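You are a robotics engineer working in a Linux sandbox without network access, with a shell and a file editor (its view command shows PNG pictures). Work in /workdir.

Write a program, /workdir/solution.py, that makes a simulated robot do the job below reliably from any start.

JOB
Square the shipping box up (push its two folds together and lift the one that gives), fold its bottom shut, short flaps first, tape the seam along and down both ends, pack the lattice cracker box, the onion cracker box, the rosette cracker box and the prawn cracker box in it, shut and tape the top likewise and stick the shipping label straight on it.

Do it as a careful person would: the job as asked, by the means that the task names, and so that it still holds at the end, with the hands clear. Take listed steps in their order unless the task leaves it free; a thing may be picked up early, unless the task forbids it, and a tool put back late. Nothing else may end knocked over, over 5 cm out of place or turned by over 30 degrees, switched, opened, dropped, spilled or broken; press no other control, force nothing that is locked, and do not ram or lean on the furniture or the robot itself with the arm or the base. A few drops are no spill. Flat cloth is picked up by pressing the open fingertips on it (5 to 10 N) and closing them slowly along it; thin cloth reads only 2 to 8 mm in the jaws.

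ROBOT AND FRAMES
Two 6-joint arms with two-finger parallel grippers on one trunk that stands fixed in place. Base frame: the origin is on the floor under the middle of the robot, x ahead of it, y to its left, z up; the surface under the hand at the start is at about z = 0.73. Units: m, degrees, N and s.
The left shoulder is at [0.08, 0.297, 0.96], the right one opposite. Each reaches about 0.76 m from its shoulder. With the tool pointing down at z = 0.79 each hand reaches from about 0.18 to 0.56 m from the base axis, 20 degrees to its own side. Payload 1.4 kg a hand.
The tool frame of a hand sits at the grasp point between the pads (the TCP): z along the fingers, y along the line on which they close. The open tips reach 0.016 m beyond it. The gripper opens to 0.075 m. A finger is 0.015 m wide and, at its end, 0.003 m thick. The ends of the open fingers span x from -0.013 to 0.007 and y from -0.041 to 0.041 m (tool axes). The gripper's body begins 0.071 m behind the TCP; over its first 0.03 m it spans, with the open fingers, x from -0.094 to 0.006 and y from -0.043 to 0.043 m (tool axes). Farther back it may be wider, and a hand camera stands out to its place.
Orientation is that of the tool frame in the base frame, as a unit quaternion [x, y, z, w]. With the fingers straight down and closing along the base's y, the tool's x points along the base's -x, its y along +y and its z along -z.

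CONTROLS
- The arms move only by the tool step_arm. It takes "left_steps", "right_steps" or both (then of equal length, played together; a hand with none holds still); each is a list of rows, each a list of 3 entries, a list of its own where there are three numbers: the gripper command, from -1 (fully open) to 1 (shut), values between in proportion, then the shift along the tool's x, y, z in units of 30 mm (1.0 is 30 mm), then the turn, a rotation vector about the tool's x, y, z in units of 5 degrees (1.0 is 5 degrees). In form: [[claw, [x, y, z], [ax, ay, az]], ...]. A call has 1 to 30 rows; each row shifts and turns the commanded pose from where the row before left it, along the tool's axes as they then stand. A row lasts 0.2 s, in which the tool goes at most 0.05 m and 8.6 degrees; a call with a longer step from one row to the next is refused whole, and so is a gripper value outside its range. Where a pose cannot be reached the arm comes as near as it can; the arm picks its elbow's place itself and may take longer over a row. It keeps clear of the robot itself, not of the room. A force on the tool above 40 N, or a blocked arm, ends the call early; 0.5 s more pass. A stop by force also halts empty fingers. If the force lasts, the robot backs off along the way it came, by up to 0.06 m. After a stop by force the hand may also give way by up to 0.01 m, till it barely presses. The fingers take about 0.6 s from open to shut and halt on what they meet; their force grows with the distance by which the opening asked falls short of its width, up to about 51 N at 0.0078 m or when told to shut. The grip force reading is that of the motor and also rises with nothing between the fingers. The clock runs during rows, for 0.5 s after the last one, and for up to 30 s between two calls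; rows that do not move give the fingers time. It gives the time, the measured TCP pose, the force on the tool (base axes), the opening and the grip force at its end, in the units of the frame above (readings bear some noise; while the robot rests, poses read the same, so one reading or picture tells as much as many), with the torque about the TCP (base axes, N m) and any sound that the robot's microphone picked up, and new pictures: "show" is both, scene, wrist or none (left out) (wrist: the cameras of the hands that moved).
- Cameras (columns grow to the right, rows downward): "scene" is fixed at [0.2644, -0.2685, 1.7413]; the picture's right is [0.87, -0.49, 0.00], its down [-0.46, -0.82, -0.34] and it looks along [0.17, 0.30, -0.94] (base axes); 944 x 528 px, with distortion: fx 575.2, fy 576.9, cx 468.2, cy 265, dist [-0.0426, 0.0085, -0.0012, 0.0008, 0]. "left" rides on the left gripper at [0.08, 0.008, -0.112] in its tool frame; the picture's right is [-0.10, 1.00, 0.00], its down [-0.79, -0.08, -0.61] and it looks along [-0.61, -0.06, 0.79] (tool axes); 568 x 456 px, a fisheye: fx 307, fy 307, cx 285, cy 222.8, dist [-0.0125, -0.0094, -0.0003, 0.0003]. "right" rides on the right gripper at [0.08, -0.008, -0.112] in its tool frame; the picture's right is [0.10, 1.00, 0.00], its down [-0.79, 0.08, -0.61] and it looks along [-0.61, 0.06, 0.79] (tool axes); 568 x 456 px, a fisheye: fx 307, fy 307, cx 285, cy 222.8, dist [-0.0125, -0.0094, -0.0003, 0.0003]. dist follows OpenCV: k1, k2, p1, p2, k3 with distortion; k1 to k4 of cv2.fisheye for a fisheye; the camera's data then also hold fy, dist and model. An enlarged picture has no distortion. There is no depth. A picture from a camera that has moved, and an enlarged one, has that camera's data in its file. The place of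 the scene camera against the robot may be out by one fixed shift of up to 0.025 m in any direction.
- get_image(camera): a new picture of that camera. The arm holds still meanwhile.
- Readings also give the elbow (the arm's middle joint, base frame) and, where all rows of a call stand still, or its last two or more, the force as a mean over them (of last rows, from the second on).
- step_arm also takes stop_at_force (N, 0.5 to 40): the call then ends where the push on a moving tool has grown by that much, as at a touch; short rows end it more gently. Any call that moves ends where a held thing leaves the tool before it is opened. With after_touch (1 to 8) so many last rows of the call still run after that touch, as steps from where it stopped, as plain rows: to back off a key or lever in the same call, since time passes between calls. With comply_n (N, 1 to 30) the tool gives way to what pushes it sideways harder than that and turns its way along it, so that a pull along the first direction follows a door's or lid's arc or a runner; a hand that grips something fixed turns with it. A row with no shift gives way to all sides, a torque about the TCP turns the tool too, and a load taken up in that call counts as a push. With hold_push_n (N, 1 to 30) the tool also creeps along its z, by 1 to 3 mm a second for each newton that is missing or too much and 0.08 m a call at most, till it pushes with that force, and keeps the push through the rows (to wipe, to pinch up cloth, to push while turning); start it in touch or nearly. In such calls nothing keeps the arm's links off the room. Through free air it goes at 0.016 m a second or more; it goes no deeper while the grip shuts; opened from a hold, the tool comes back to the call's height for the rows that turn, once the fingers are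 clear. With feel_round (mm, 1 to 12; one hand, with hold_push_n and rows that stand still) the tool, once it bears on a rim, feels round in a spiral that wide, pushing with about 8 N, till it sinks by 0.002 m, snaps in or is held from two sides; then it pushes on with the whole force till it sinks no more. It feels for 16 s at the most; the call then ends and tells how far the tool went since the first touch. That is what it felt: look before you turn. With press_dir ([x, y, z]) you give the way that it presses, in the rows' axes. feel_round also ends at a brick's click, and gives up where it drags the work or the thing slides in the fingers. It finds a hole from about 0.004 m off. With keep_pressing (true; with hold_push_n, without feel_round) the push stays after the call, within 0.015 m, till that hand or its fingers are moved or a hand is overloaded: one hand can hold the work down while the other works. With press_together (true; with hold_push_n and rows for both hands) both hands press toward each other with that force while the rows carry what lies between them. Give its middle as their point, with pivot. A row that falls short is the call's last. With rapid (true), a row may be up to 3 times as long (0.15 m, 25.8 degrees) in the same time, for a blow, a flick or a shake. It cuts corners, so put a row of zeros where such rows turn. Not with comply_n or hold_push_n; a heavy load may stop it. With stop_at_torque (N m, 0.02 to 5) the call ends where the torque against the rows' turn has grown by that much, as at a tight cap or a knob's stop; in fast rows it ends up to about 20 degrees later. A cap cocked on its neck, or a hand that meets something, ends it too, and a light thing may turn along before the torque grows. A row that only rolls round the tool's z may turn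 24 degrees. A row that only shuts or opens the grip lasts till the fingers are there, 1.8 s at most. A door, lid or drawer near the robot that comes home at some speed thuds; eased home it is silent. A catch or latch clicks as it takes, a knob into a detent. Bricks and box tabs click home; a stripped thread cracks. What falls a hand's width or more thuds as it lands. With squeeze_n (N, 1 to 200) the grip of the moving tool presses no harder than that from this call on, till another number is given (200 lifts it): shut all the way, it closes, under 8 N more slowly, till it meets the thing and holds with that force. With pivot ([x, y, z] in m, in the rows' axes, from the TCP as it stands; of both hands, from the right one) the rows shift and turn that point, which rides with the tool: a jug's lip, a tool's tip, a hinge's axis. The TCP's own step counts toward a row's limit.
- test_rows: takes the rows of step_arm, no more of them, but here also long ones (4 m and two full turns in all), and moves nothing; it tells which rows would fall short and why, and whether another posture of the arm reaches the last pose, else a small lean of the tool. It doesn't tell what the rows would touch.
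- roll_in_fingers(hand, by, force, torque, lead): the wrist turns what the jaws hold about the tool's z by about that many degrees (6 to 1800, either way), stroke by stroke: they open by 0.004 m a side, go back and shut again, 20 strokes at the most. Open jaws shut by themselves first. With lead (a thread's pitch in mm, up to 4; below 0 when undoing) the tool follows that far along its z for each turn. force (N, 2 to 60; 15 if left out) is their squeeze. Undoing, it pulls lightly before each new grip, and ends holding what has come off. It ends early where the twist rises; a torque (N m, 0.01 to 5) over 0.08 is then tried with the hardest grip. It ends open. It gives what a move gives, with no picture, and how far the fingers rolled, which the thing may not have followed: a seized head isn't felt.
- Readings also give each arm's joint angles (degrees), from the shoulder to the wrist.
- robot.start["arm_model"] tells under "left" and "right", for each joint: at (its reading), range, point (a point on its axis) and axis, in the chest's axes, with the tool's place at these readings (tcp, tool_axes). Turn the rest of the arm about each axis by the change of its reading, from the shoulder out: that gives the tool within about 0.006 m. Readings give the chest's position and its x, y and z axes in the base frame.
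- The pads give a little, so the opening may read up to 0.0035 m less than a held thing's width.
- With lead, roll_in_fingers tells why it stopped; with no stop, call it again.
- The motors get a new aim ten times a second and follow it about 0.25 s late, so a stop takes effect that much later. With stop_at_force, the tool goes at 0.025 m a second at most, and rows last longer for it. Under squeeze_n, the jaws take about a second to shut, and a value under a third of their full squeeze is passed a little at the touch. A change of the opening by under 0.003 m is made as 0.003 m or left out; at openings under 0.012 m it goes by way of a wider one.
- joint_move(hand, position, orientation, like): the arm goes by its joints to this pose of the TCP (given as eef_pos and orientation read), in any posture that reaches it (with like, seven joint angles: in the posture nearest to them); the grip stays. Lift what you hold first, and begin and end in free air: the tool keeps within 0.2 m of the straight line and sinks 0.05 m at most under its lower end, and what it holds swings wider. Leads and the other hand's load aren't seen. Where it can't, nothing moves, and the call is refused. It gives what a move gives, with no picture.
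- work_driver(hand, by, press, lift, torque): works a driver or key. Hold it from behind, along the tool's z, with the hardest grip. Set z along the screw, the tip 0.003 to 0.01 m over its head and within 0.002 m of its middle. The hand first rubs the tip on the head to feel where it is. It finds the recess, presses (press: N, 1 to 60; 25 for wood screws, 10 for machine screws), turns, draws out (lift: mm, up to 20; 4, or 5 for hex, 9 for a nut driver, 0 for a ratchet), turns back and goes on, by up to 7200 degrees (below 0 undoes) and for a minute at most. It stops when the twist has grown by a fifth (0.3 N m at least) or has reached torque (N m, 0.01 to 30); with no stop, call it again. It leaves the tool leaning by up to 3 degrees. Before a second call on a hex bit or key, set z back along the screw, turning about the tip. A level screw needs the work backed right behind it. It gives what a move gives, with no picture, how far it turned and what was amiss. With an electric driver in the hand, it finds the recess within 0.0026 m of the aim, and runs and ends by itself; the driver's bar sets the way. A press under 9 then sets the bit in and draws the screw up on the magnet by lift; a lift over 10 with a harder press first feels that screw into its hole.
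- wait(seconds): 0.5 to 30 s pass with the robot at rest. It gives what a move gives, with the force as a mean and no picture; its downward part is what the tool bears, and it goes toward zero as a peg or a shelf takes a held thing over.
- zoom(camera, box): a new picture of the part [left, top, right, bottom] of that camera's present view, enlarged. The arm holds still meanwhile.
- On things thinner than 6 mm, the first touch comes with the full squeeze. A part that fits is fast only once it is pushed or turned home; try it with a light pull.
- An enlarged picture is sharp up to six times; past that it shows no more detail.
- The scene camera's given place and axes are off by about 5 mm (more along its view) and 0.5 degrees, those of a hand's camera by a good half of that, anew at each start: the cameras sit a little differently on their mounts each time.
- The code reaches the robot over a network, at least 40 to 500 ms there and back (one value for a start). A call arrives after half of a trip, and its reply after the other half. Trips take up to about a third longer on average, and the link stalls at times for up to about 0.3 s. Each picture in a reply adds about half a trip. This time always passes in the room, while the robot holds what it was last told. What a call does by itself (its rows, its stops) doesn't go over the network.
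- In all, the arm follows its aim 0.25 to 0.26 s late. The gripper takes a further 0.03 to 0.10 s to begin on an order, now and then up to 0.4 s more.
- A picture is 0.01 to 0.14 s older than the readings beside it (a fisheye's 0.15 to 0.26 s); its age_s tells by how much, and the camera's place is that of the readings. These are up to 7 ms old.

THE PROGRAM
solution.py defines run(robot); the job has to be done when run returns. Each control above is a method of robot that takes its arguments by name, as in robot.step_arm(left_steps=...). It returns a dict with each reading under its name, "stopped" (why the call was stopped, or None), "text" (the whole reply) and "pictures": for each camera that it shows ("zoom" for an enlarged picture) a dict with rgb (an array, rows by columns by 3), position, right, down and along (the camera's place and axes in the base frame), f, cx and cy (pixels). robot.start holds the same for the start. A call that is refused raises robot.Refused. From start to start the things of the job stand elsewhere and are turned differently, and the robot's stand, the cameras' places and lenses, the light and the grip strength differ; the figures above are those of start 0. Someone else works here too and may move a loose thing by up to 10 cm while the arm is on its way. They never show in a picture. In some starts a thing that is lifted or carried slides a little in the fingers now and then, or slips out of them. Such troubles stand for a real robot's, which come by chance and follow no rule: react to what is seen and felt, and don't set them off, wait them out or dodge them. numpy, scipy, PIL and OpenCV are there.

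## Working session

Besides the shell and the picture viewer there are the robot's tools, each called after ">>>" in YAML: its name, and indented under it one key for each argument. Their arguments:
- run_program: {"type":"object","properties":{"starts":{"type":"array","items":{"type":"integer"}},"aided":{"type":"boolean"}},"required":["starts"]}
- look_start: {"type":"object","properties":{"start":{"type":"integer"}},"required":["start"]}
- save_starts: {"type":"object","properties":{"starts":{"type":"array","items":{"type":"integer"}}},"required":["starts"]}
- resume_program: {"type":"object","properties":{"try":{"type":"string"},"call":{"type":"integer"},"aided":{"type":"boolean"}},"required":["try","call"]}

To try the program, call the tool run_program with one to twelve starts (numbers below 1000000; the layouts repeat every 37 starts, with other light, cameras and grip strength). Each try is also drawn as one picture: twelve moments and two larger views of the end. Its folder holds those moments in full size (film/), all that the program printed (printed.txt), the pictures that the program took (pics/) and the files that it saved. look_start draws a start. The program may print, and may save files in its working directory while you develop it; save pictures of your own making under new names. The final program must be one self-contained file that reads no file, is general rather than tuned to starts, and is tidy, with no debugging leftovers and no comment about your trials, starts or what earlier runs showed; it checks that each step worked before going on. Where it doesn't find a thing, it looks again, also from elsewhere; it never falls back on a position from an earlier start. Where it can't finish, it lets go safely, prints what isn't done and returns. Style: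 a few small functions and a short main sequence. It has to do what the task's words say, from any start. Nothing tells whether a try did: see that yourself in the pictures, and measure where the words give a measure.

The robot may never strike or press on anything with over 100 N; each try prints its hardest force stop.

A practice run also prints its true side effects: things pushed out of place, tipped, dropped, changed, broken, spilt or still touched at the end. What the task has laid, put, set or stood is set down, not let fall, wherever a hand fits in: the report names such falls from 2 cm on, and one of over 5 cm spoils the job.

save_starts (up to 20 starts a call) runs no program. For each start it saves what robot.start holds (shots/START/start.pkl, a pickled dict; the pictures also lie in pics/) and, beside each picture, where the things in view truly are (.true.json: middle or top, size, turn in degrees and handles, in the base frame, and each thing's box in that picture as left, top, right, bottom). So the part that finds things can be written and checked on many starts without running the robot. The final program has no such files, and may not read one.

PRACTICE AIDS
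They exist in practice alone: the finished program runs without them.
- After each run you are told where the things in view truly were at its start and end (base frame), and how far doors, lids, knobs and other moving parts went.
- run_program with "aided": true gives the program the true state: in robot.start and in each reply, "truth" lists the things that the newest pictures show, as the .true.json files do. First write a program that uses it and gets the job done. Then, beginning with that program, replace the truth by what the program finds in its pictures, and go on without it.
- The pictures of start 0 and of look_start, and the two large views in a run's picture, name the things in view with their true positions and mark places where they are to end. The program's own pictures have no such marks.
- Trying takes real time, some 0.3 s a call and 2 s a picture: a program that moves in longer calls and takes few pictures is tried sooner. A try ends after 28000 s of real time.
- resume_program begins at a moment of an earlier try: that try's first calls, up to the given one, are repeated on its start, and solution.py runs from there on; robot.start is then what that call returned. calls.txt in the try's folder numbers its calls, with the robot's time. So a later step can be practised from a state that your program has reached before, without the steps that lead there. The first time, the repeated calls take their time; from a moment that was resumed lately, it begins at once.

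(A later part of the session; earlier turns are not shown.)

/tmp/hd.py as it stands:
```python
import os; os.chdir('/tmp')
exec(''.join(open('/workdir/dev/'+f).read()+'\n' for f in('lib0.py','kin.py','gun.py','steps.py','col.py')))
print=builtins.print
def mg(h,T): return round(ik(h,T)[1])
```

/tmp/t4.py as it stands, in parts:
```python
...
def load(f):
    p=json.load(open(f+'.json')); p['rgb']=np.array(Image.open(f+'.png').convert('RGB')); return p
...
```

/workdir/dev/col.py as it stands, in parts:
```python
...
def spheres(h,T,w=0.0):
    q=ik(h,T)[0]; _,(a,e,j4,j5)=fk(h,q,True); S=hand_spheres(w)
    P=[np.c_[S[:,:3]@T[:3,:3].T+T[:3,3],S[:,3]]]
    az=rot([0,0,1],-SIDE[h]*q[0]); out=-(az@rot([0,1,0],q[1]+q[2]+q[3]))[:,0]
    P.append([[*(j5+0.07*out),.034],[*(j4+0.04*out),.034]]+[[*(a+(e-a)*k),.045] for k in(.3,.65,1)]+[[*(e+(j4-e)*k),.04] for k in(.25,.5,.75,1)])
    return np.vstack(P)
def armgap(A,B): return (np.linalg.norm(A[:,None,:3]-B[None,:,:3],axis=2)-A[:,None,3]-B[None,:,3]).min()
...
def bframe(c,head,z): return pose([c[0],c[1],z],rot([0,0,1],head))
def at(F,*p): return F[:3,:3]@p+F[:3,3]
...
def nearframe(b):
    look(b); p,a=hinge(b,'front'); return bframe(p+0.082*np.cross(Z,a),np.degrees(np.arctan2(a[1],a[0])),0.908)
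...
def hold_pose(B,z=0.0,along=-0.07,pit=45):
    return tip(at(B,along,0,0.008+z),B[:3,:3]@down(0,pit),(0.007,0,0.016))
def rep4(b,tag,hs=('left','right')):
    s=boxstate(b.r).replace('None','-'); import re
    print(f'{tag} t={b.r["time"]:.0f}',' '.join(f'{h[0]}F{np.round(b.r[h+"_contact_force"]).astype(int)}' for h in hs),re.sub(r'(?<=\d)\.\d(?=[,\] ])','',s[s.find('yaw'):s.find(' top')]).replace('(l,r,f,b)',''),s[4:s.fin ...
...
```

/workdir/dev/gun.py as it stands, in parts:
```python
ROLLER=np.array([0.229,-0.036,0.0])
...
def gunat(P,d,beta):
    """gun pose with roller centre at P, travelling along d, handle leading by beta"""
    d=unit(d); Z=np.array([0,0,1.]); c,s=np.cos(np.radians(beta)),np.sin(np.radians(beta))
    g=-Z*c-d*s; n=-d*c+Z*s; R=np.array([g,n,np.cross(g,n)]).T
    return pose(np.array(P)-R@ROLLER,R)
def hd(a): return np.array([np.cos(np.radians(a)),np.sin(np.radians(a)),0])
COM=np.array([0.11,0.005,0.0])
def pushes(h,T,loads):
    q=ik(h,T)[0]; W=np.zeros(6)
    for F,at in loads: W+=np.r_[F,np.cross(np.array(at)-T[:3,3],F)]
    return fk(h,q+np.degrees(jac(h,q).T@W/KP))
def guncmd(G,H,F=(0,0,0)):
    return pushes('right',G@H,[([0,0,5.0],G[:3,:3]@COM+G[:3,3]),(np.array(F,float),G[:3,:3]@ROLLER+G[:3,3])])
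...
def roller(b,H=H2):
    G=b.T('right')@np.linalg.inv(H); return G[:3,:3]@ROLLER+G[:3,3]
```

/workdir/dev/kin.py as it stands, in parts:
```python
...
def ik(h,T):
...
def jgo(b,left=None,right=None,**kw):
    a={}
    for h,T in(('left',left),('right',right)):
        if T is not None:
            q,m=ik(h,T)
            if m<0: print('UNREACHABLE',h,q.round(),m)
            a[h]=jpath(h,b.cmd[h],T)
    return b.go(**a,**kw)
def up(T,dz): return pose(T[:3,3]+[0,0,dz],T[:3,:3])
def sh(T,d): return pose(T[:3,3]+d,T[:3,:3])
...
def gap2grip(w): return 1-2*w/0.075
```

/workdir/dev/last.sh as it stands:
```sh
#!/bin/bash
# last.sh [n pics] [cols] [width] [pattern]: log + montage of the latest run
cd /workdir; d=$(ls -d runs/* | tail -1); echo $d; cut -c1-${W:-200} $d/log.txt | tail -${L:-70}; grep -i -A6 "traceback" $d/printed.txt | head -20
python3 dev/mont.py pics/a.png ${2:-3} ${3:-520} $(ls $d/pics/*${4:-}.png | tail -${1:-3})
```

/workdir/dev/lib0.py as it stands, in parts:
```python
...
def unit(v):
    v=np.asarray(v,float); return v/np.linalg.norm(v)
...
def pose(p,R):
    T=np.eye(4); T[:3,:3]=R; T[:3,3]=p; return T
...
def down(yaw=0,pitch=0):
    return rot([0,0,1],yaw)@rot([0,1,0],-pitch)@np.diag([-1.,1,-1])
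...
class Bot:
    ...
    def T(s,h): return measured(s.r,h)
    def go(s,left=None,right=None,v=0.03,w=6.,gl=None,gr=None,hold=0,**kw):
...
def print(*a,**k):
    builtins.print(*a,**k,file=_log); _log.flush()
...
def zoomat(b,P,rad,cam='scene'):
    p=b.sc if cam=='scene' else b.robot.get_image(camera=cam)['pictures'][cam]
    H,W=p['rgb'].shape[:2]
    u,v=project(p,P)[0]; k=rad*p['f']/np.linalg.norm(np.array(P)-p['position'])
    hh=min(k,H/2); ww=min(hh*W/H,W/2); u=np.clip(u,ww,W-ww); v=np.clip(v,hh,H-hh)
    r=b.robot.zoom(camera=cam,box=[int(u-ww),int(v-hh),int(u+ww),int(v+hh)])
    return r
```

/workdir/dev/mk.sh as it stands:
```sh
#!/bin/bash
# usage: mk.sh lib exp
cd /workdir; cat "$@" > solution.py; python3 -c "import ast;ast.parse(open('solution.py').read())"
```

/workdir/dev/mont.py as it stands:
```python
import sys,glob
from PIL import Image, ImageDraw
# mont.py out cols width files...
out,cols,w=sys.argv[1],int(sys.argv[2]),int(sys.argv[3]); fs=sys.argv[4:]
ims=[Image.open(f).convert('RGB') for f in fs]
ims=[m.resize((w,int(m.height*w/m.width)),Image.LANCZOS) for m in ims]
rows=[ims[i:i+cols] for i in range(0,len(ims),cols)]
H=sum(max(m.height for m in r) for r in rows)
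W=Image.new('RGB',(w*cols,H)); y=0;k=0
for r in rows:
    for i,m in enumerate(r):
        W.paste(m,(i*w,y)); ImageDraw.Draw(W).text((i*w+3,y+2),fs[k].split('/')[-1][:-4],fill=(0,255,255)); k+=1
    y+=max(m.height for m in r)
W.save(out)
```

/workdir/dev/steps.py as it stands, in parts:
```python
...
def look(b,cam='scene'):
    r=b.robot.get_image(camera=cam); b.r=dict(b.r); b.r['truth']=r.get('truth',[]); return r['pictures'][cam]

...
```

View /workdir/pics/a.png

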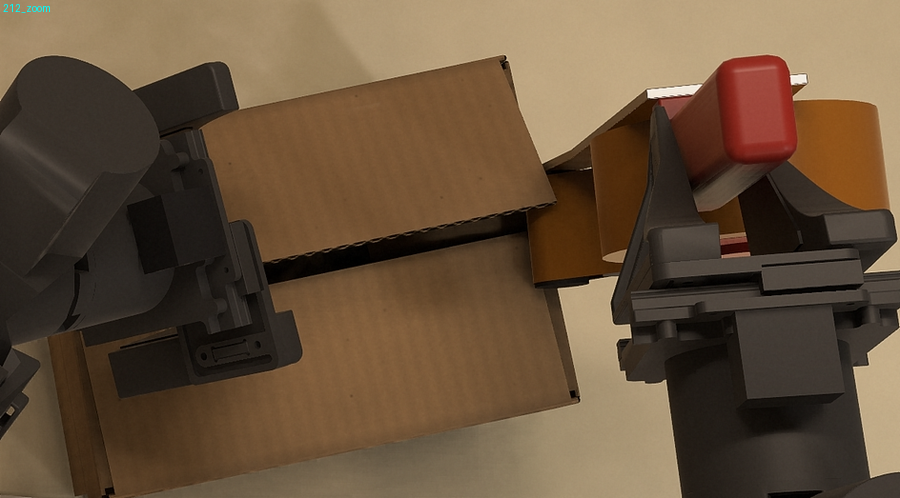

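```bash
cd /workdir && cat >> dev/col.py <<'EOF'
class Hyb:
    """position target with a push along F; sideways errors are integrated, along F the target follows the surface"""
    def __init__(s,h,pt=np.zeros(3),load=None): s.h=h; s.d=np.zeros(3); s.pt=np.array(pt,float); s.load=load
    def cmd(s,T,F):
        s.T,s.F=T,np.array(F,float); U=sh(T,s.d); L=[(s.F,at(U,*s.pt))]
        if s.load is not None: L.append((s.load[0]*Z,at(U,*s.load[1])))
        return pushes(s.h,U,L)
    def update(s,b,gain=0.8):
        e=at(s.T,*s.pt)-at(b.T(s.h),*s.pt); s.e=e
        if np.linalg.norm(s.F)>0.5:
            n=unit(s.F); s.d=s.d-(s.d@n)*n+gain*(e-(e@n)*n)-np.clip(e@n,-0.012,0.012)*n
        else: s.d=s.d+gain*e
        return e
EOF
cat > dev/e27.py <<'EOF'
def run(robot):
    b=Bot(robot,'051_start25'); B=nearframe(b); a=B[:3,0]; Hi=np.linalg.inv(H2)
    L=Hyb('left',(0.007,0,0.016)); R=Hyb('right',at(Hi,*ROLLER),(5.0,at(Hi,*COM))); T=hold_pose(B,0.003)
    for w,f in((0.075,14),(0.075,14),(0.04,14),(0.04,14)):
        b.go(left=L.cmd(T,-f*Z),gl=gap2grip(w),v=0.012,show='scene'); rep4(b,f'hold {(L.update(b)*1000).round()}')
    def rp(tag): rep4(b,f'{tag} {((roller(b)-B[:3,3])@B[:3,:3]*1000).round()} {b.r.get("sound","")}')
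    for x,z,be,fa,fz in((0.14,-0.058,-25,0,0),(0.122,-0.058,-25,-4,0),(0.122,-0.03,-25,-4,0),(0.122,0.0,-22,-4,0),(0.118,0.02,-18,-2,-1),(0.095,0.02,-10,0,-5),(0.05,0.02,0,0,-7),(0.02,0.02,0,0,-7)):
        b.go(left=L.cmd(T,-14*Z),right=R.cmd(gunat(at(B,x,0,z),-a,be)@H2,fa*a+fz*Z),v=0.008,show='scene'); L.update(b); R.update(b,0.6); rp(f'{x},{z}')
    zoomat(b,at(B,0.06,0,0),0.12)
EOF
dev/mk.sh dev/lib0.py dev/kin.py dev/gun.py dev/steps.py dev/col.py dev/e27.py
```

```text
(no output)
```

>>> resume_program:
  try: "051_start25"
  call: 159
  aided: true

```text
start 25: the program ran to its end; ended at 303 s after 15 calls; force stops 0; side effects: order carton back bottom is still touched; order carton front bottom is still touched; order gun is still touched; picture: runs/053_start25/film.png
truly, at the start (base frame, m): shipping box middle [0.487, -0.078, 0.732], turned -96.0 degrees; lattice cracker box middle [0.438, 0.198, 0.749], turned -59.0 degrees; shipping box inside top [0.443, -0.074, 0.813], turned -96.0 degrees; onion cracker box middle [0.428, 0.38, 0.749], turned -116.0 degrees; rosette cracker box middle [0.608, 0.143, 0.749], turned 148.0 degrees; prawn cracker box middle [0.547, 0.274, 0.749], turned -74.0 degrees; shipping label middle [0.665, 0.283, 0.805], turned -54.0 degrees; shipping box left bottom flap middle [0.403, -0.04, 0.738], turned to 0.0 degrees (shut 90.0, open 0.0); shipping box front bottom flap middle [0.396, -0.069, 0.732], turned to 0.0 degrees (shut 90.0, open 0.0); shipping box back bottom flap middle [0.381, -0.229, 0.741], turned to 0.0 degrees (shut 90.0, open 0.0); shipping box left wall middle [0.49, -0.048, 0.738], turned to 2.0 degrees (shut 90.0, open 0.0); shipping box back wall middle [0.472, -0.238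, 0.741], turned to 178.0 degrees (shut 90.0, open 0.0); label feeder middle [0.686, 0.298, 0.767], turned -54.0 degrees; shipping box left top flap middle [0.577, -0.057, 0.738], turned to 0.0 degrees (shut 90.0, open 0.0); shipping box front top flap middle [0.578, -0.087, 0.732], turned to 0.0 degrees (shut 90.0, open 0.0); shipping box back top flap middle [0.562, -0.247, 0.741], turned to 0.0 degrees (shut 90.0, open 0.0)
truly, at the end (base frame, m): shipping box middle [0.382, -0.117, 0.861], turned -72.0 degrees; lattice cracker box middle [0.438, 0.198, 0.749], turned -59.0 degrees; shipping box inside top [0.46, -0.092, 0.906], turned -72.0 degrees; onion cracker box middle [0.428, 0.38, 0.749], turned -116.0 degrees; rosette cracker box middle [0.612, 0.147, 0.749], turned 149.0 degrees; prawn cracker box middle [0.547, 0.274, 0.749], turned -74.0 degrees; shipping label middle [0.665, 0.283, 0.805], turned -54.0 degrees; shipping box left bottom flap middle [0.438, -0.027, 0.907], turned to 91.6 degrees (shut 90.0, open 0.0); red tape gun middle [0.49, -0.17, 1.069], turned -11.0 degrees; shipping box left wall middle [0.428, 0.012, 0.861], turned to 87.6 degrees (shut 90.0, open 0.0); shipping box back bottom flap middle [0.501, -0.085, 0.912], turned to 90.4 degrees (shut 90.0, open 0.0); shipping box front bottom flap middle [0.421, -0.104, 0.912], turned to 90.3 degrees (shut 90.0, open 0.0); shipping box back wall middle [0.54, -0.073, 0.861], turned to 92.4 degrees (shut 90.0, open 0.0); shipping box right bottom flap middle [0.484, -0.162, 0.906], turned to 93.7 degrees (shut 90.0, open 0.0); shipping box left top flap middle [0.427, 0.013, 0.774], turned to -1.1 degrees (shut 90.0, open 0.0); shipping box back top flap middle [0.541, -0.073, 0.77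], turned to -1.6 degrees (shut 90.0, open 0.0)
truly, parts that move: shipping box left bottom flap turns from 90 (shut) to 0 (open) degrees: 0 at the start, 0 to 91.6 on the way, 91.6 at the end; shipping box front bottom flap turns from 90 (shut) to 0 (open) degrees: 0 at the start, 0 to 90.4 on the way, 90.3 at the end; shipping box back bottom flap turns from 90 (shut) to 0 (open) degrees: 0 at the start, 0 to 90.4 on the way, 90.4 at the end; shipping box left wall turns from 90 (shut) to 0 (open) degrees: 2 at the start, 2 to 87.6 on the way, 87.6 at the end; shipping box back wall turns from 90 (shut) to 0 (open) degrees: 178 at the start, 92.4 to 178 on the way, 92.4 at the end; shipping box left top flap turns from 90 (shut) to 0 (open) degrees: 0 at the start, -1.1 to 0 on the way, -1.1 at the end; shipping box front top flap turns from 90 (shut) to 0 (open) degrees: 0 at the start, 0 to 0 on the way, 0 at the end; shipping box back top flap turns from 90 (shut) to 0 (open) degrees: 0 at the start, -3.6 to 0.2 on the way, -1.6 at the end
```

```bash
cd /workdir && W=260 dev/last.sh 1 1 900
```

```text
runs/053_start25
hold [-13.   0.  -2.] t=282 lF[ 1 -2 10] rF[ 0 -1 -4] yaw -73 tilt 90 wall 87 bot [91, 93, 90, 83] [0.39, -0.12, 0.863] 
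hold [-6. -1. -3.] t=283 lF[ 4 -2 12] rF[ 0 -1 -3] yaw -73 tilt 90 wall 87 bot [91, 93, 90, 83] [0.385, -0.117, 0.866] 
hold [ 3. -2.  0.] t=284 lF[ 3 -1 12] rF[-1  0 -2] yaw -72 tilt 90 wall 87 bot [91, 93, 90, 89] [0.381, -0.117, 0.861] 
hold [ 3. -2.  0.] t=285 lF[ 2 -1 11] rF[-1  0 -3] yaw -72 tilt 90 wall 87 bot [91, 93, 90, 89] [0.381, -0.117, 0.861] 
0.14,-0.058 [142.  -0. -48.]  t=287 lF[ 1  1 12] rF[ 0 -1 -2] yaw -72 tilt 90 wall 87 bot [91, 93, 90, 89] [0.381, -0.117, 0.861] 
0.122,-0.058 [111.  -5. -58.]  t=289 lF[ 0  1 13] rF[ 2 -4 -5] yaw -72 tilt 90 wall 87 bot [91, 93, 90, 89] [0.381, -0.117, 0.861] 
0.122,-0.03 [109.   0. -40.]  t=291 lF[ 0  3 14] rF[ 1 -3 -6] yaw -72 tilt 90 wall 87 bot [91, 93, 90, 90] [0.381, -0.116, 0.862] 
0.122,0.0 [109.   1.  -3.]  t=293 lF[-2  3 15] rF[-1 -4 -6] yaw -72 tilt 90 wall 87 bot [91, 93, 90, 90] [0.381, -0.116, 0.862] 
0.118,0.02 [ 85. -11.  15.]  t=295 lF[-1  4 14] rF[ 0 -1 -8] yaw -72 tilt 90 wall 87 bot [91, 93, 90, 90] [0.382, -0.117, 0.861] 
0.095,0.02 [83.  5. 12.]  t=297 lF[-1  2 14] rF[ 0 -2  1] yaw -72 tilt 90 wall 87 bot [91, 93, 90, 90] [0.382, -0.117, 0.861] 
0.05,0.02 [56.  6. 10.]  t=300 lF[-1  3 15] rF[ 0 -2  3] yaw -72 tilt 90 wall 87 bot [91, 93, 90, 90] [0.382, -0.117, 0.861] 
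0.02,0.02 [23.  3. 10.]  t=302 lF[-2  4 15] rF[1 0 2] yaw -72 tilt 90 wall 87 bot [91, 93, 90, 90] [0.382, -0.117, 0.861] 
```

View /workdir/pics/a.png

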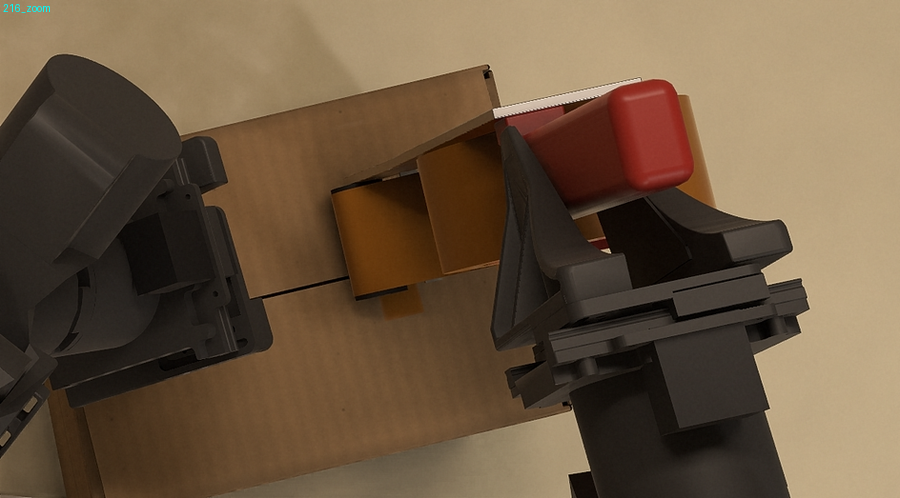

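```bash
cd /workdir
cat > dev/e27.py <<'EOF'
def run(robot):
    b=Bot(robot,'053_start25'); B=nearframe(b); a=B[:3,0]; Hi=np.linalg.inv(H2)
    L=Hyb('left',(0.007,0,0.016)); R=Hyb('right',at(Hi,*ROLLER),(5.0,at(Hi,*COM))); T=hold_pose(B,0.003,-0.085)
    def rp(tag): rep4(b,f'{tag} {((roller(b)-B[:3,3])@B[:3,:3]*1000).round()} {b.r.get("sound","")}')
    for x,z,be,fa,fz in((0.14,-0.062,-25,0,0),(0.115,-0.058,-25,-7,0),(0.112,-0.03,-25,-7,0),(0.112,-0.005,-22,-7,0),(0.11,0.012,-15,-4,-5),(0.09,0.012,0,0,-12),(0.06,0.012,0,0,-12),(0.03,0.012,0,0,-12),(0.0,0.012,0,0,-12)):
        b.go(left=L.cmd(T,-16*Z),right=R.cmd(gunat(at(B,x,0,z),-a,be)@H2,fa*a+fz*Z),v=0.008,show='scene'); L.update(b); R.update(b,0.5); rp(f'{x},{z}')
    zoomat(b,at(B,0.06,0,0),0.12)
    b.go(right=R.cmd(gunat(at(B,0,0,0.07),-a,0)@H2,0*Z),v=0.008,show='scene'); rp('up'); zoomat(b,at(B,0.06,0,0),0.12); print(b.r['text'][-300:])
    b.go(right=R.cmd(gunat(at(B,0,-0.07,0.07),-a,0)@H2,0*Z),v=0.008,show='scene'); rp('side'); zoomat(b,at(B,0.06,0,0),0.12)
EOF
dev/mk.sh dev/lib0.py dev/kin.py dev/gun.py dev/steps.py dev/col.py dev/e27.py; grep " 28[5-6]\.[0-9]" runs/053_start25/calls.txt
```

```text
165 285.2 s step_arm
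166 286.7 s step_arm
```

>>> resume_program:
  try: "053_start25"
  call: 165
  aided: true

```text
start 25: the program ran to its end; ended at 318 s after 16 calls; force stops 0; side effects: order carton back bottom is still touched; order carton front bottom is still touched; order gun is still touched; picture: runs/054_start25/film.png
truly, at the start (base frame, m): shipping box middle [0.487, -0.078, 0.732], turned -96.0 degrees; lattice cracker box middle [0.438, 0.198, 0.749], turned -59.0 degrees; shipping box inside top [0.443, -0.074, 0.813], turned -96.0 degrees; onion cracker box middle [0.428, 0.38, 0.749], turned -116.0 degrees; rosette cracker box middle [0.608, 0.143, 0.749], turned 148.0 degrees; prawn cracker box middle [0.547, 0.274, 0.749], turned -74.0 degrees; shipping label middle [0.665, 0.283, 0.805], turned -54.0 degrees; shipping box left bottom flap middle [0.403, -0.04, 0.738], turned to 0.0 degrees (shut 90.0, open 0.0); shipping box front bottom flap middle [0.396, -0.069, 0.732], turned to 0.0 degrees (shut 90.0, open 0.0); shipping box back bottom flap middle [0.381, -0.229, 0.741], turned to 0.0 degrees (shut 90.0, open 0.0); shipping box left wall middle [0.49, -0.048, 0.738], turned to 2.0 degrees (shut 90.0, open 0.0); shipping box back wall middle [0.472, -0.238, 0.741], turned to 178.0 degrees (shut 90.0, open 0.0); label feeder middle [0.686, 0.298, 0.767], turned -54.0 degrees; shipping box left top flap middle [0.577, -0.057, 0.738], turned to 0.0 degrees (shut 90.0, open 0.0); shipping box front top flap middle [0.578, -0.087, 0.732], turned to 0.0 degrees (shut 90.0, open 0.0); shipping box back top flap middle [0.562, -0.247, 0.741], turned to 0.0 degrees (shut 90.0, open 0.0)
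truly, at the end (base frame, m): shipping box middle [0.359, -0.091, 0.861], turned -72.0 degrees; lattice cracker box middle [0.438, 0.198, 0.749], turned -59.0 degrees; shipping box inside top [0.437, -0.066, 0.906], turned -72.0 degrees; onion cracker box middle [0.428, 0.38, 0.749], turned -116.0 degrees; rosette cracker box middle [0.612, 0.147, 0.749], turned 149.0 degrees; prawn cracker box middle [0.547, 0.274, 0.749], turned -74.0 degrees; shipping label middle [0.665, 0.283, 0.805], turned -54.0 degrees; shipping box left bottom flap middle [0.415, -0.002, 0.906], turned to 92.0 degrees (shut 90.0, open 0.0); red tape gun middle [0.491, -0.023, 1.124], turned 8.0 degrees; shipping box left wall middle [0.404, 0.038, 0.861], turned to 87.6 degrees (shut 90.0, open 0.0); shipping box back bottom flap middle [0.478, -0.06, 0.911], turned to 90.3 degrees (shut 90.0, open 0.0); shipping box front bottom flap middle [0.398, -0.078, 0.911], turned to 90.4 degrees (shut 90.0, open 0.0); shipping box back wall middle [0.517, -0.048, 0.861], turned to 92.4 degrees (shut 90.0, open 0.0); shipping box right bottom flap middle [0.461, -0.137, 0.905], turned to 93.7 degrees (shut 90.0, open 0.0); shipping box left top flap middle [0.405, 0.036, 0.773], turned to 2.0 degrees (shut 90.0, open 0.0); shipping box back top flap middle [0.521, -0.046, 0.77], turned to -6.8 degrees (shut 90.0, open 0.0)
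truly, parts that move: shipping box left bottom flap turns from 90 (shut) to 0 (open) degrees: 0 at the start, 0 to 92 on the way, 92 at the end; shipping box front bottom flap turns from 90 (shut) to 0 (open) degrees: 0 at the start, 0 to 90.4 on the way, 90.4 at the end; shipping box back bottom flap turns from 90 (shut) to 0 (open) degrees: 0 at the start, 0 to 90.4 on the way, 90.3 at the end; shipping box left wall turns from 90 (shut) to 0 (open) degrees: 2 at the start, 2 to 87.8 on the way, 87.6 at the end; shipping box back wall turns from 90 (shut) to 0 (open) degrees: 178 at the start, 92.2 to 178 on the way, 92.4 at the end; shipping box left top flap turns from 90 (shut) to 0 (open) degrees: 0 at the start, -1.1 to 7.4 on the way, 2 at the end; shipping box front top flap turns from 90 (shut) to 0 (open) degrees: 0 at the start, 0 to 0 on the way, 0 at the end; shipping box back top flap turns from 90 (shut) to 0 (open) degrees: 0 at the start, -7.8 to 0.2 on the way, -6.8 at the end
```

```bash
cd /workdir && W=260 dev/last.sh 3 3 520 zoom
```

```text
runs/054_start25
0.14,-0.062 [143.   1. -53.]  t=288 lF[ 2 -1 14] rF[ 1 -1 -3] yaw -72 tilt 89 wall 87 bot [91, 93, 90, 89] [0.375, -0.105, 0.869] 
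0.115,-0.058 [ 98.  -7. -54.]  t=291 lF[ 0  1 16] rF[ 1 -7 -3] yaw -74 tilt 89 wall 87 bot [91, 93, 90, 90] [0.366, -0.095, 0.867] 
0.112,-0.03 [ 92.  -2. -35.]  t=293 lF[ 0  3 17] rF[ 2 -8 -6] yaw -74 tilt 88 wall 87 bot [91, 93, 90, 90] [0.365, -0.092, 0.868] 
0.112,-0.005 [91. -1. -8.]  t=295 lF[-3  4 18] rF[ 2 -7 -5] yaw -74 tilt 88 wall 87 bot [91, 93, 90, 90] [0.365, -0.094, 0.866] 
0.11,0.012 [ 99. -18. -25.]  t=297 lF[-1  5 18] rF[ 1 -4 -5] yaw -74 tilt 89 wall 87 bot [91, 93, 90, 90] [0.368, -0.099, 0.865] 
0.09,0.012 [101. -72. -77.]  t=300 lF[ 1  2 17] rF[ 1 -3 -3] yaw -74 tilt 89 wall 87 bot [91, 93, 90, 90] [0.368, -0.1, 0.864] 
0.06,0.012 [101. -63. -99.]  t=302 lF[ 2  0 18] rF[-1 -6 -4] yaw -74 tilt 89 wall 87 bot [91, 93, 90, 90] [0.368, -0.101, 0.864] 
0.03,0.012 [ 96. -38. -97.]  t=305 lF[ 0  5 20] rF[ -2 -12  -1] yaw -71 tilt 89 wall 87 bot [91, 93, 90, 90] [0.372, -0.093, 0.866] 
0.0,0.012 [ 92. -24. -89.]  t=307 lF[-2  8 23] rF[ -1 -18   2] yaw -66 tilt 89 wall 87 bot [91, 93, 90, 90] [0.377, -0.084, 0.868] 
up [-123.  111.   64.]  t=314 lF[ 0  4 19] rF[ 0  0 -5] yaw -71 tilt 90 wall 87 bot [92, 93, 90, 89] [0.365, -0.088, 0.861] 
finger_force: 57.8
right_joint angles: [40.3, 18.0, 0.0, 82.0, -4.4, 113.2, 2.3]
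right_elbow: [0.137, -0.234, 1.2108]
right joints allow a turn about the tool's z of: [110.0, -120.0]
chest position: [-0.0003, 0.0003, 0.96]
chest axes: [[1.0, 0.0, 0.0002], [0.0, 1.0, -0.0001], [-0.0002, 0.0001, 1.0]]
side [-110.   63.   72.]  t=317 lF[-2  5 18] rF[ 5 -1 -3] yaw -72 tilt 90 wall 87 bot [92, 93, 90, 90] [0.359, -0.091, 0.861] 
```

View /workdir/pics/a.png

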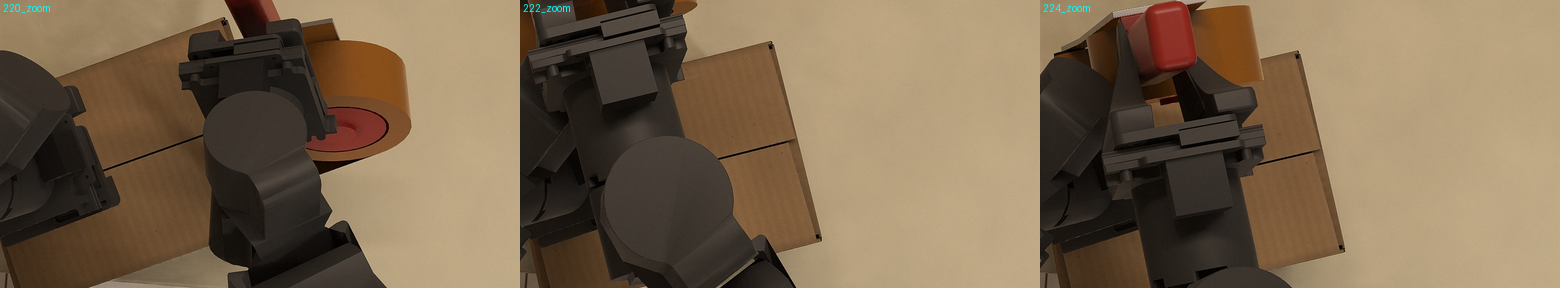

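```bash
cd /workdir && cat > dev/e27.py <<'EOF'
def run(robot):
    b=Bot(robot,'053_start25'); B=nearframe(b); a=B[:3,0]; Hi=np.linalg.inv(H2)
    R=Hyb('right',at(Hi,*ROLLER),(5.0,at(Hi,*COM)))
    def rp(tag): rep4(b,f'{tag} {((roller(b)-B[:3,3])@B[:3,:3]*1000).round()} {b.r.get("sound","")}')
    def mv(x,z,be,fa,fz,c=-0.004,**k): b.go(right=R.cmd(gunat(at(B,x,c,z),-a,be)@H2,fa*a+fz*Z),v=0.008,show='scene',**k); R.update(b,0.5); rp(f'{x},{z}')
    mv(0.16,0.04,-10,0,0); mv(0.1,0.035,0,0,0); mv(0.1,0.012,0,0,-12)
    for x in(0.075,0.05,0.025,0.0): mv(x,0.012,0,0,-12)
    zoomat(b,at(B,0.06,0,0),0.12)
    mv(0,0.012,25,0,-10); zoomat(b,at(B,0.06,0,0),0.12)
    mv(0,0.05,25,0,0); zoomat(b,at(B,0.06,0,0),0.12)
EOF
dev/mk.sh dev/lib0.py dev/kin.py dev/gun.py dev/steps.py dev/col.py dev/e27.py
```

```text
(no output)
```

>>> resume_program:
  try: "053_start25"
  call: 165
  aided: true

```text
start 25: the program ran to its end; ended at 315 s after 14 calls; force stops 0; side effects: order carton back bottom is still touched; order carton front bottom is still touched; order gun is still touched; picture: runs/055_start25/film.png
truly, at the start (base frame, m): shipping box middle [0.487, -0.078, 0.732], turned -96.0 degrees; lattice cracker box middle [0.438, 0.198, 0.749], turned -59.0 degrees; shipping box inside top [0.443, -0.074, 0.813], turned -96.0 degrees; onion cracker box middle [0.428, 0.38, 0.749], turned -116.0 degrees; rosette cracker box middle [0.608, 0.143, 0.749], turned 148.0 degrees; prawn cracker box middle [0.547, 0.274, 0.749], turned -74.0 degrees; shipping label middle [0.665, 0.283, 0.805], turned -54.0 degrees; shipping box left bottom flap middle [0.403, -0.04, 0.738], turned to 0.0 degrees (shut 90.0, open 0.0); shipping box front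 bottom flap middle [0.396, -0.069, 0.732], turned to 0.0 degrees (shut 90.0, open 0.0); shipping box back bottom flap middle [0.381, -0.229, 0.741], turned to 0.0 degrees (shut 90.0, open 0.0); shipping box left wall middle [0.49, -0.048, 0.738], turned to 2.0 degrees (shut 90.0, open 0.0); shipping box back wall middle [0.472, -0.238, 0.741], turned to 178.0 degrees (shut 90.0, open 0.0); label feeder middle [0.686, 0.298, 0.767], turned -54.0 degrees; shipping box left top flap middle [0.577, -0.057, 0.738], turned to 0.0 degrees (shut 90.0, open 0.0); shipping box front top flap middle [0.578, -0.087, 0.732], turned to 0.0 degrees (shut 90.0, open 0.0); shipping box back top flap middle [0.562, -0.247, 0.741], turned to 0.0 degrees (shut 90.0, open 0.0)
truly, at the end (base frame, m): shipping box middle [0.38, -0.117, 0.861], turned -72.0 degrees; lattice cracker box middle [0.438, 0.198, 0.749], turned -59.0 degrees; shipping box inside top [0.458, -0.092, 0.906], turned -72.0 degrees; onion cracker box middle [0.428, 0.38, 0.749], turned -116.0 degrees; rosette cracker box middle [0.612, 0.147, 0.749], turned 149.0 degrees; prawn cracker box middle [0.547, 0.274, 0.749], turned -74.0 degrees; shipping label middle [0.665, 0.283, 0.805], turned -54.0 degrees; shipping box left bottom flap middle [0.436, -0.028, 0.907], turned to 91.6 degrees (shut 90.0, open 0.0); red tape gun middle [0.444, -0.065, 1.107], turned -66.0 degrees; shipping box left wall middle [0.425, 0.011, 0.861], turned to 87.6 degrees (shut 90.0, open 0.0); shipping box back bottom flap middle [0.499, -0.086, 0.912], turned to 89.8 degrees (shut 90.0, open 0.0); shipping box front bottom flap middle [0.419, -0.105, 0.912], turned to 90.3 degrees (shut 90.0, open 0.0); shipping box back wall middle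 [0.538, -0.074, 0.861], turned to 92.4 degrees (shut 90.0, open 0.0); shipping box right bottom flap middle [0.482, -0.163, 0.906], turned to 93.7 degrees (shut 90.0, open 0.0); shipping box left top flap middle [0.425, 0.012, 0.774], turned to -1.0 degrees (shut 90.0, open 0.0); shipping box back top flap middle [0.54, -0.073, 0.77], turned to -3.3 degrees (shut 90.0, open 0.0)
truly, parts that move: shipping box left bottom flap turns from 90 (shut) to 0 (open) degrees: 0 at the start, 0 to 91.6 on the way, 91.6 at the end; shipping box front bottom flap turns from 90 (shut) to 0 (open) degrees: 0 at the start, 0 to 90.4 on the way, 90.3 at the end; shipping box back bottom flap turns from 90 (shut) to 0 (open) degrees: 0 at the start, 0 to 89.8 on the way, 89.8 at the end; shipping box left wall turns from 90 (shut) to 0 (open) degrees: 2 at the start, 2 to 87.6 on the way, 87.6 at the end; shipping box back wall turns from 90 (shut) to 0 (open) degrees: 178 at the start, 92.4 to 178 on the way, 92.4 at the end; shipping box left top flap turns from 90 (shut) to 0 (open) degrees: 0 at the start, -1.1 to 0 on the way, -1 at the end; shipping box front top flap turns from 90 (shut) to 0 (open) degrees: 0 at the start, 0 to 0 on the way, 0 at the end; shipping box back top flap turns from 90 (shut) to 0 (open) degrees: 0 at the start, -3.3 to 0 on the way, -3.3 at the end
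```

```bash
cd /workdir && W=260 dev/last.sh 3 3 520 zoom
```

```text
runs/055_start25
0.16,0.04 [160.  -4.  36.]  t=290 lF[ 2  0 14] rF[ 1 -1 -6] yaw -72 tilt 90 wall 87 bot [91, 93, 90, 89] [0.381, -0.117, 0.861] 
0.1,0.035 [101.   3.  49.]  t=294 lF[ 2  0 13] rF[ 2  0 -3] yaw -72 tilt 90 wall 87 bot [91, 93, 90, 89] [0.381, -0.117, 0.861] 
0.1,0.012 [100. -13.   7.]  t=299 lF[ 2 -1 11] rF[-1 -1  9] yaw -72 tilt 90 wall 87 bot [91, 93, 90, 89] [0.381, -0.117, 0.861] 
0.075,0.012 [89. -7.  8.]  t=300 lF[ 2 -1 12] rF[-1 -2  8] yaw -72 tilt 90 wall 87 bot [91, 93, 90, 89] [0.381, -0.117, 0.861] 
0.05,0.012 [60. -2.  7.]  t=302 lF[ 3 -1 12] rF[ 1 -1  7] yaw -72 tilt 90 wall 87 bot [91, 93, 90, 89] [0.381, -0.117, 0.861] 
0.025,0.012 [32. -2.  8.]  t=304 lF[ 2  0 12] rF[ 0 -2  7] yaw -72 tilt 90 wall 87 bot [91, 93, 90, 89] [0.381, -0.117, 0.861] 
0.0,0.012 [ 5. -3.  8.]  t=306 lF[ 2  0 13] rF[ 1 -2  7] yaw -72 tilt 90 wall 87 bot [91, 93, 90, 89] [0.381, -0.117, 0.861] 
0,0.012 [-0. -7.  9.]  t=310 lF[ 1  1 13] rF[ 1 -6  5] yaw -72 tilt 90 wall 87 bot [91, 93, 90, 89] [0.38, -0.117, 0.861] 
0,0.05 [-15.  -4.  43.]  t=314 lF[ 2  0 14] rF[ 0 -1 -6] yaw -72 tilt 90 wall 87 bot [91, 93, 90, 89] [0.38, -0.117, 0.861] 
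```

View /workdir/pics/a.png

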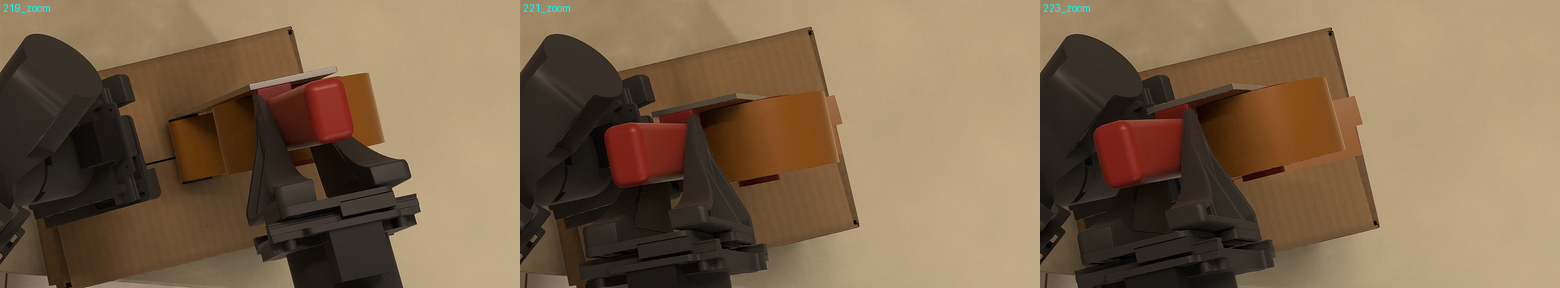

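```bash
cd /workdir
ls runs/053_start25/film/ runs/053_start25; python3 -c "
from PIL import Image
im=Image.open('runs/055_start25/film.png'); print(im.size)
w,h=im.size; im.crop((0,int(h*0.58),w,h)).resize((1300,int(h*0.42*1300/w))).save('pics/a.png')"
```

```text
runs/053_start25:
calls.txt
cmds.pkl
film
film.png
log.txt
pics
printed.txt
solution.py

runs/053_start25/film/:
00_276s.png
01_279s.png
02_280s.png
03_282s.png
04_284s.png
05_285s.png
06_289s.png
07_291s.png
08_295s.png
09_297s.png
10_302s.png
11_303s.png
(1280, 1000)
```

View /workdir/pics/a.png

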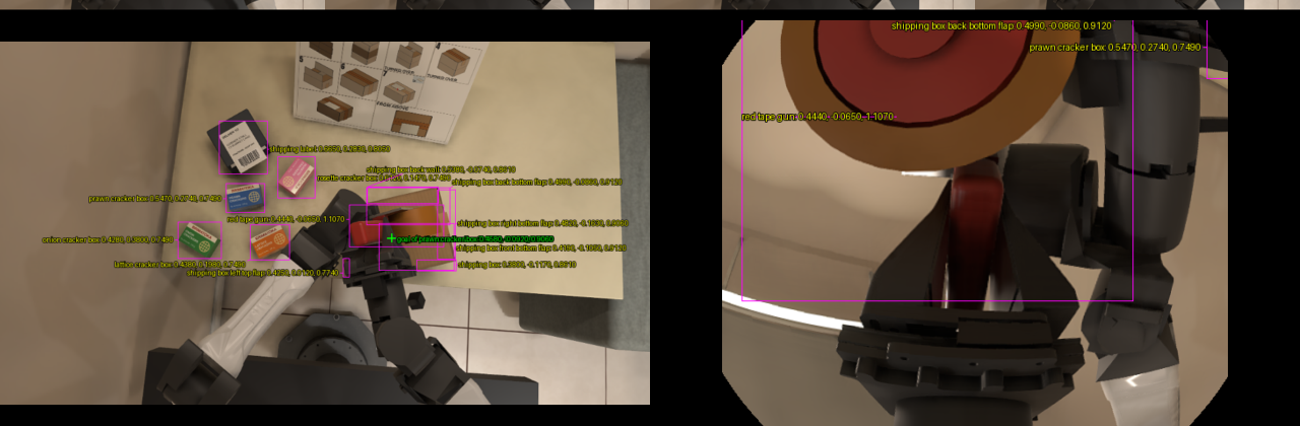

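```bash
cd /workdir && python3 -c "
from PIL import Image
a=Image.open('runs/055_start25/pics/223_zoom.png'); print(a.size); a.crop((330,90,680,400)).resize((700,620),Image.LANCZOS).save('pics/a.png')"
```

```text
(944, 523)
```

View /workdir/pics/a.png

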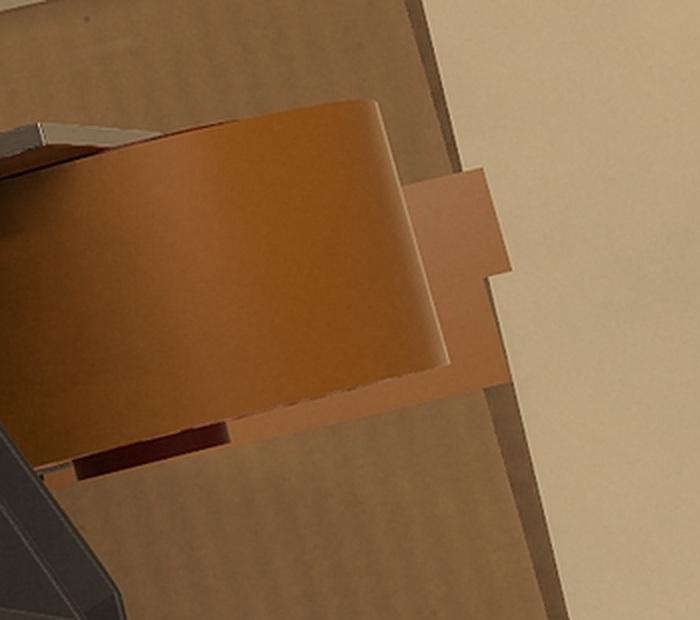

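```bash
cd /workdir
cat > dev/e27.py <<'EOF'
def run(robot):
    b=Bot(robot,'055_start25'); B=nearframe(b); a=B[:3,0]; Hi=np.linalg.inv(H2)
    R=Hyb('right',at(Hi,*ROLLER),(5.0,at(Hi,*COM)))
    def rp(tag): rep4(b,f'{tag} {((roller(b)-B[:3,3])@B[:3,:3]*1000).round()} {b.r.get("sound","")}')
    def mv(x,z,be,fa,fz,c=-0.004,**k): b.go(right=R.cmd(gunat(at(B,x,c,z),-a,be)@H2,fa*a+fz*Z),v=0.008,show='scene',**k); R.update(b,0.5); rp(f'{x},{z}')
    T=b.T('left'); b.go(left=[T,up(T,0.03),sh(T,0.06*Z-0.08*a)],v=0.015,show='scene'); rp('off')
    V=pose([0.42,0.33,0.9],down(-80,60)); jgo(b,left=V)
    for x,be,f in((-0.025,10,-8),(-0.05,20,-6),(-0.075,32,-4),(-0.1,45,-10)): mv(x,0.012,be,0,f)
    look(b,'left')
    mv(-0.135,0.015,50,0,0); mv(-0.135,-0.02,50,0,0); mv(-0.135,-0.06,50,0,0); look(b,'left')
    mv(-0.135,-0.06,25,0,0); look(b,'left')
    mv(-0.18,0.06,25,0,0); look(b,'left'); mv(0,0.1,0,0,0); look(b,'left'); mv(0.25,0.1,0,0,0); zoomat(b,at(B,0,0,0),0.12)
EOF
dev/mk.sh dev/lib0.py dev/kin.py dev/gun.py dev/steps.py dev/col.py dev/e27.py; grep " 30[5-6]\.[0-9]" runs/055_start25/calls.txt; python3 - <<'EOF'
exec(open('/tmp/hd.py').read())
B=bframe((0.458,-0.092),-72,0.908); a=B[:3,0]; V=pose([0.42,0.33,0.9],down(-80,60)); print(ik('left',V))
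for x,z,be in((-0.1,0.012,45),(-0.135,-0.06,50),(-0.18,0.06,25),(0.25,0.1,0)):
    T=guncmd(gunat(at(B,x,0,z),-a,be),H2); print(mg('right',T),armgap(spheres('right',T),spheres('left',V)))
EOF
```

```text
174 305.9 s step_arm
175 306.4 s zoom
(array([ -23.9296,   33.0771,   91.9674,   77.5895,   32.801 , -116.3836]), np.float64(1.61640540160289))
35 0.16788478318925942
30 0.11981891903163343
36 0.18189243322300575
51 0.5437618892841192
```

```bash
cd /workdir && sed -i 's/V=pose(\[0.42,0.33,0.9\],down(-80,60))/V=pose([0.45,0.27,0.88],down(-70,40))/' dev/e27.py && dev/mk.sh dev/lib0.py dev/kin.py dev/gun.py dev/steps.py dev/col.py dev/e27.py; python3 - <<'EOF'
exec(open('/tmp/hd.py').read())
B=bframe((0.458,-0.092),-72,0.908); a=B[:3,0]; V=pose([0.45,0.27,0.88],down(-70,40)); print(ik('left',V))
for x,z,be in((-0.135,-0.06,50),(-0.18,0.06,25)):
    T=guncmd(gunat(at(B,x,0,z),-a,be),H2); print(mg('right',T),armgap(spheres('right',T),spheres('left',V)))
EOF
```

```text
(array([ -6.0841,  22.0738, 104.1265,  42.3905,  51.3969, -72.0767]), np.float64(45.60947547630646))
30 0.08268732977596457
36 0.13641280030786698
```

>>> resume_program:
  try: "055_start25"
  call: 174
  aided: true

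```text
start 25: the program ran to its end; ended at 361 s after 23 calls; force stops 0; side effects: order gun is still touched; picture: runs/056_start25/film.png
truly, at the start (base frame, m): shipping box middle [0.487, -0.078, 0.732], turned -96.0 degrees; lattice cracker box middle [0.438, 0.198, 0.749], turned -59.0 degrees; shipping box inside top [0.443, -0.074, 0.813], turned -96.0 degrees; onion cracker box middle [0.428, 0.38, 0.749], turned -116.0 degrees; rosette cracker box middle [0.608, 0.143, 0.749], turned 148.0 degrees; prawn cracker box middle [0.547, 0.274, 0.749], turned -74.0 degrees; shipping label middle [0.665, 0.283, 0.805], turned -54.0 degrees; shipping box left bottom flap middle [0.403, -0.04, 0.738], turned to 0.0 degrees (shut 90.0, open 0.0); shipping box front bottom flap middle [0.396, -0.069, 0.732], turned to 0.0 degrees (shut 90.0, open 0.0); shipping box back bottom flap middle [0.381, -0.229, 0.741], turned to 0.0 degrees (shut 90.0, open 0.0); shipping box left wall middle [0.49, -0.048, 0.738], turned to 2.0 degrees (shut 90.0, open 0.0); shipping box back wall middle [0.472, -0.238, 0.741], turned to 178.0 degrees (shut 90.0, open 0.0); label feeder middle [0.686, 0.298, 0.767], turned -54.0 degrees; shipping box left top flap middle [0.577, -0.057, 0.738], turned to 0.0 degrees (shut 90.0, open 0.0); shipping box front top flap middle [0.578, -0.087, 0.732], turned to 0.0 degrees (shut 90.0, open 0.0); shipping box back top flap middle [0.562, -0.247, 0.741], turned to 0.0 degrees (shut 90.0, open 0.0)
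truly, at the end (base frame, m): shipping box middle [0.385, -0.118, 0.861], turned -72.0 degrees; lattice cracker box middle [0.438, 0.198, 0.749], turned -59.0 degrees; shipping box inside top [0.463, -0.092, 0.906], turned -72.0 degrees; onion cracker box middle [0.428, 0.38, 0.749], turned -116.0 degrees; rosette cracker box middle [0.612, 0.147, 0.749], turned 149.0 degrees; prawn cracker box middle [0.547, 0.274, 0.749], turned -74.0 degrees; shipping label middle [0.665, 0.283, 0.805], turned -54.0 degrees; red tape gun middle [0.532, -0.387, 1.151], turned 17.0 degrees; shipping box left wall middle [0.429, 0.011, 0.861], turned to 87.6 degrees (shut 90.0, open 0.0); label feeder middle [0.686, 0.298, 0.767], turned -54.0 degrees; shipping box left top flap middle [0.429, 0.012, 0.774], turned to -1.0 degrees (shut 90.0, open 0.0); shipping box left bottom flap middle [0.44, -0.028, 0.907], turned to 91.6 degrees (shut 90.0, open 0.0); shipping box back wall middle [0.543, -0.074, 0.861], turned to 92.4 degrees (shut 90.0, open 0.0); shipping box right bottom flap middle [0.487, -0.163, 0.906], turned to 93.7 degrees (shut 90.0, open 0.0); shipping box back bottom flap middle [0.504, -0.086, 0.912], turned to 89.6 degrees (shut 90.0, open 0.0); shipping box back top flap middle [0.543, -0.074, 0.77], turned to -0.1 degrees (shut 90.0, open 0.0)
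truly, parts that move: shipping box left bottom flap turns from 90 (shut) to 0 (open) degrees: 0 at the start, 0 to 91.6 on the way, 91.6 at the end; shipping box front bottom flap turns from 90 (shut) to 0 (open) degrees: 0 at the start, 0 to 90.4 on the way, 90.3 at the end; shipping box back bottom flap turns from 90 (shut) to 0 (open) degrees: 0 at the start, 0 to 89.8 on the way, 89.6 at the end; shipping box left wall turns from 90 (shut) to 0 (open) degrees: 2 at the start, 2 to 87.6 on the way, 87.6 at the end; shipping box back wall turns from 90 (shut) to 0 (open) degrees: 178 at the start, 92.4 to 178 on the way, 92.4 at the end; shipping box left top flap turns from 90 (shut) to 0 (open) degrees: 0 at the start, -1.1 to 0 on the way, -1 at the end; shipping box front top flap turns from 90 (shut) to 0 (open) degrees: 0 at the start, 0 to 0 on the way, 0 at the end; shipping box back top flap turns from 90 (shut) to 0 (open) degrees: 0 at the start, -2.8 to 0 on the way, -0.1 at the end
```

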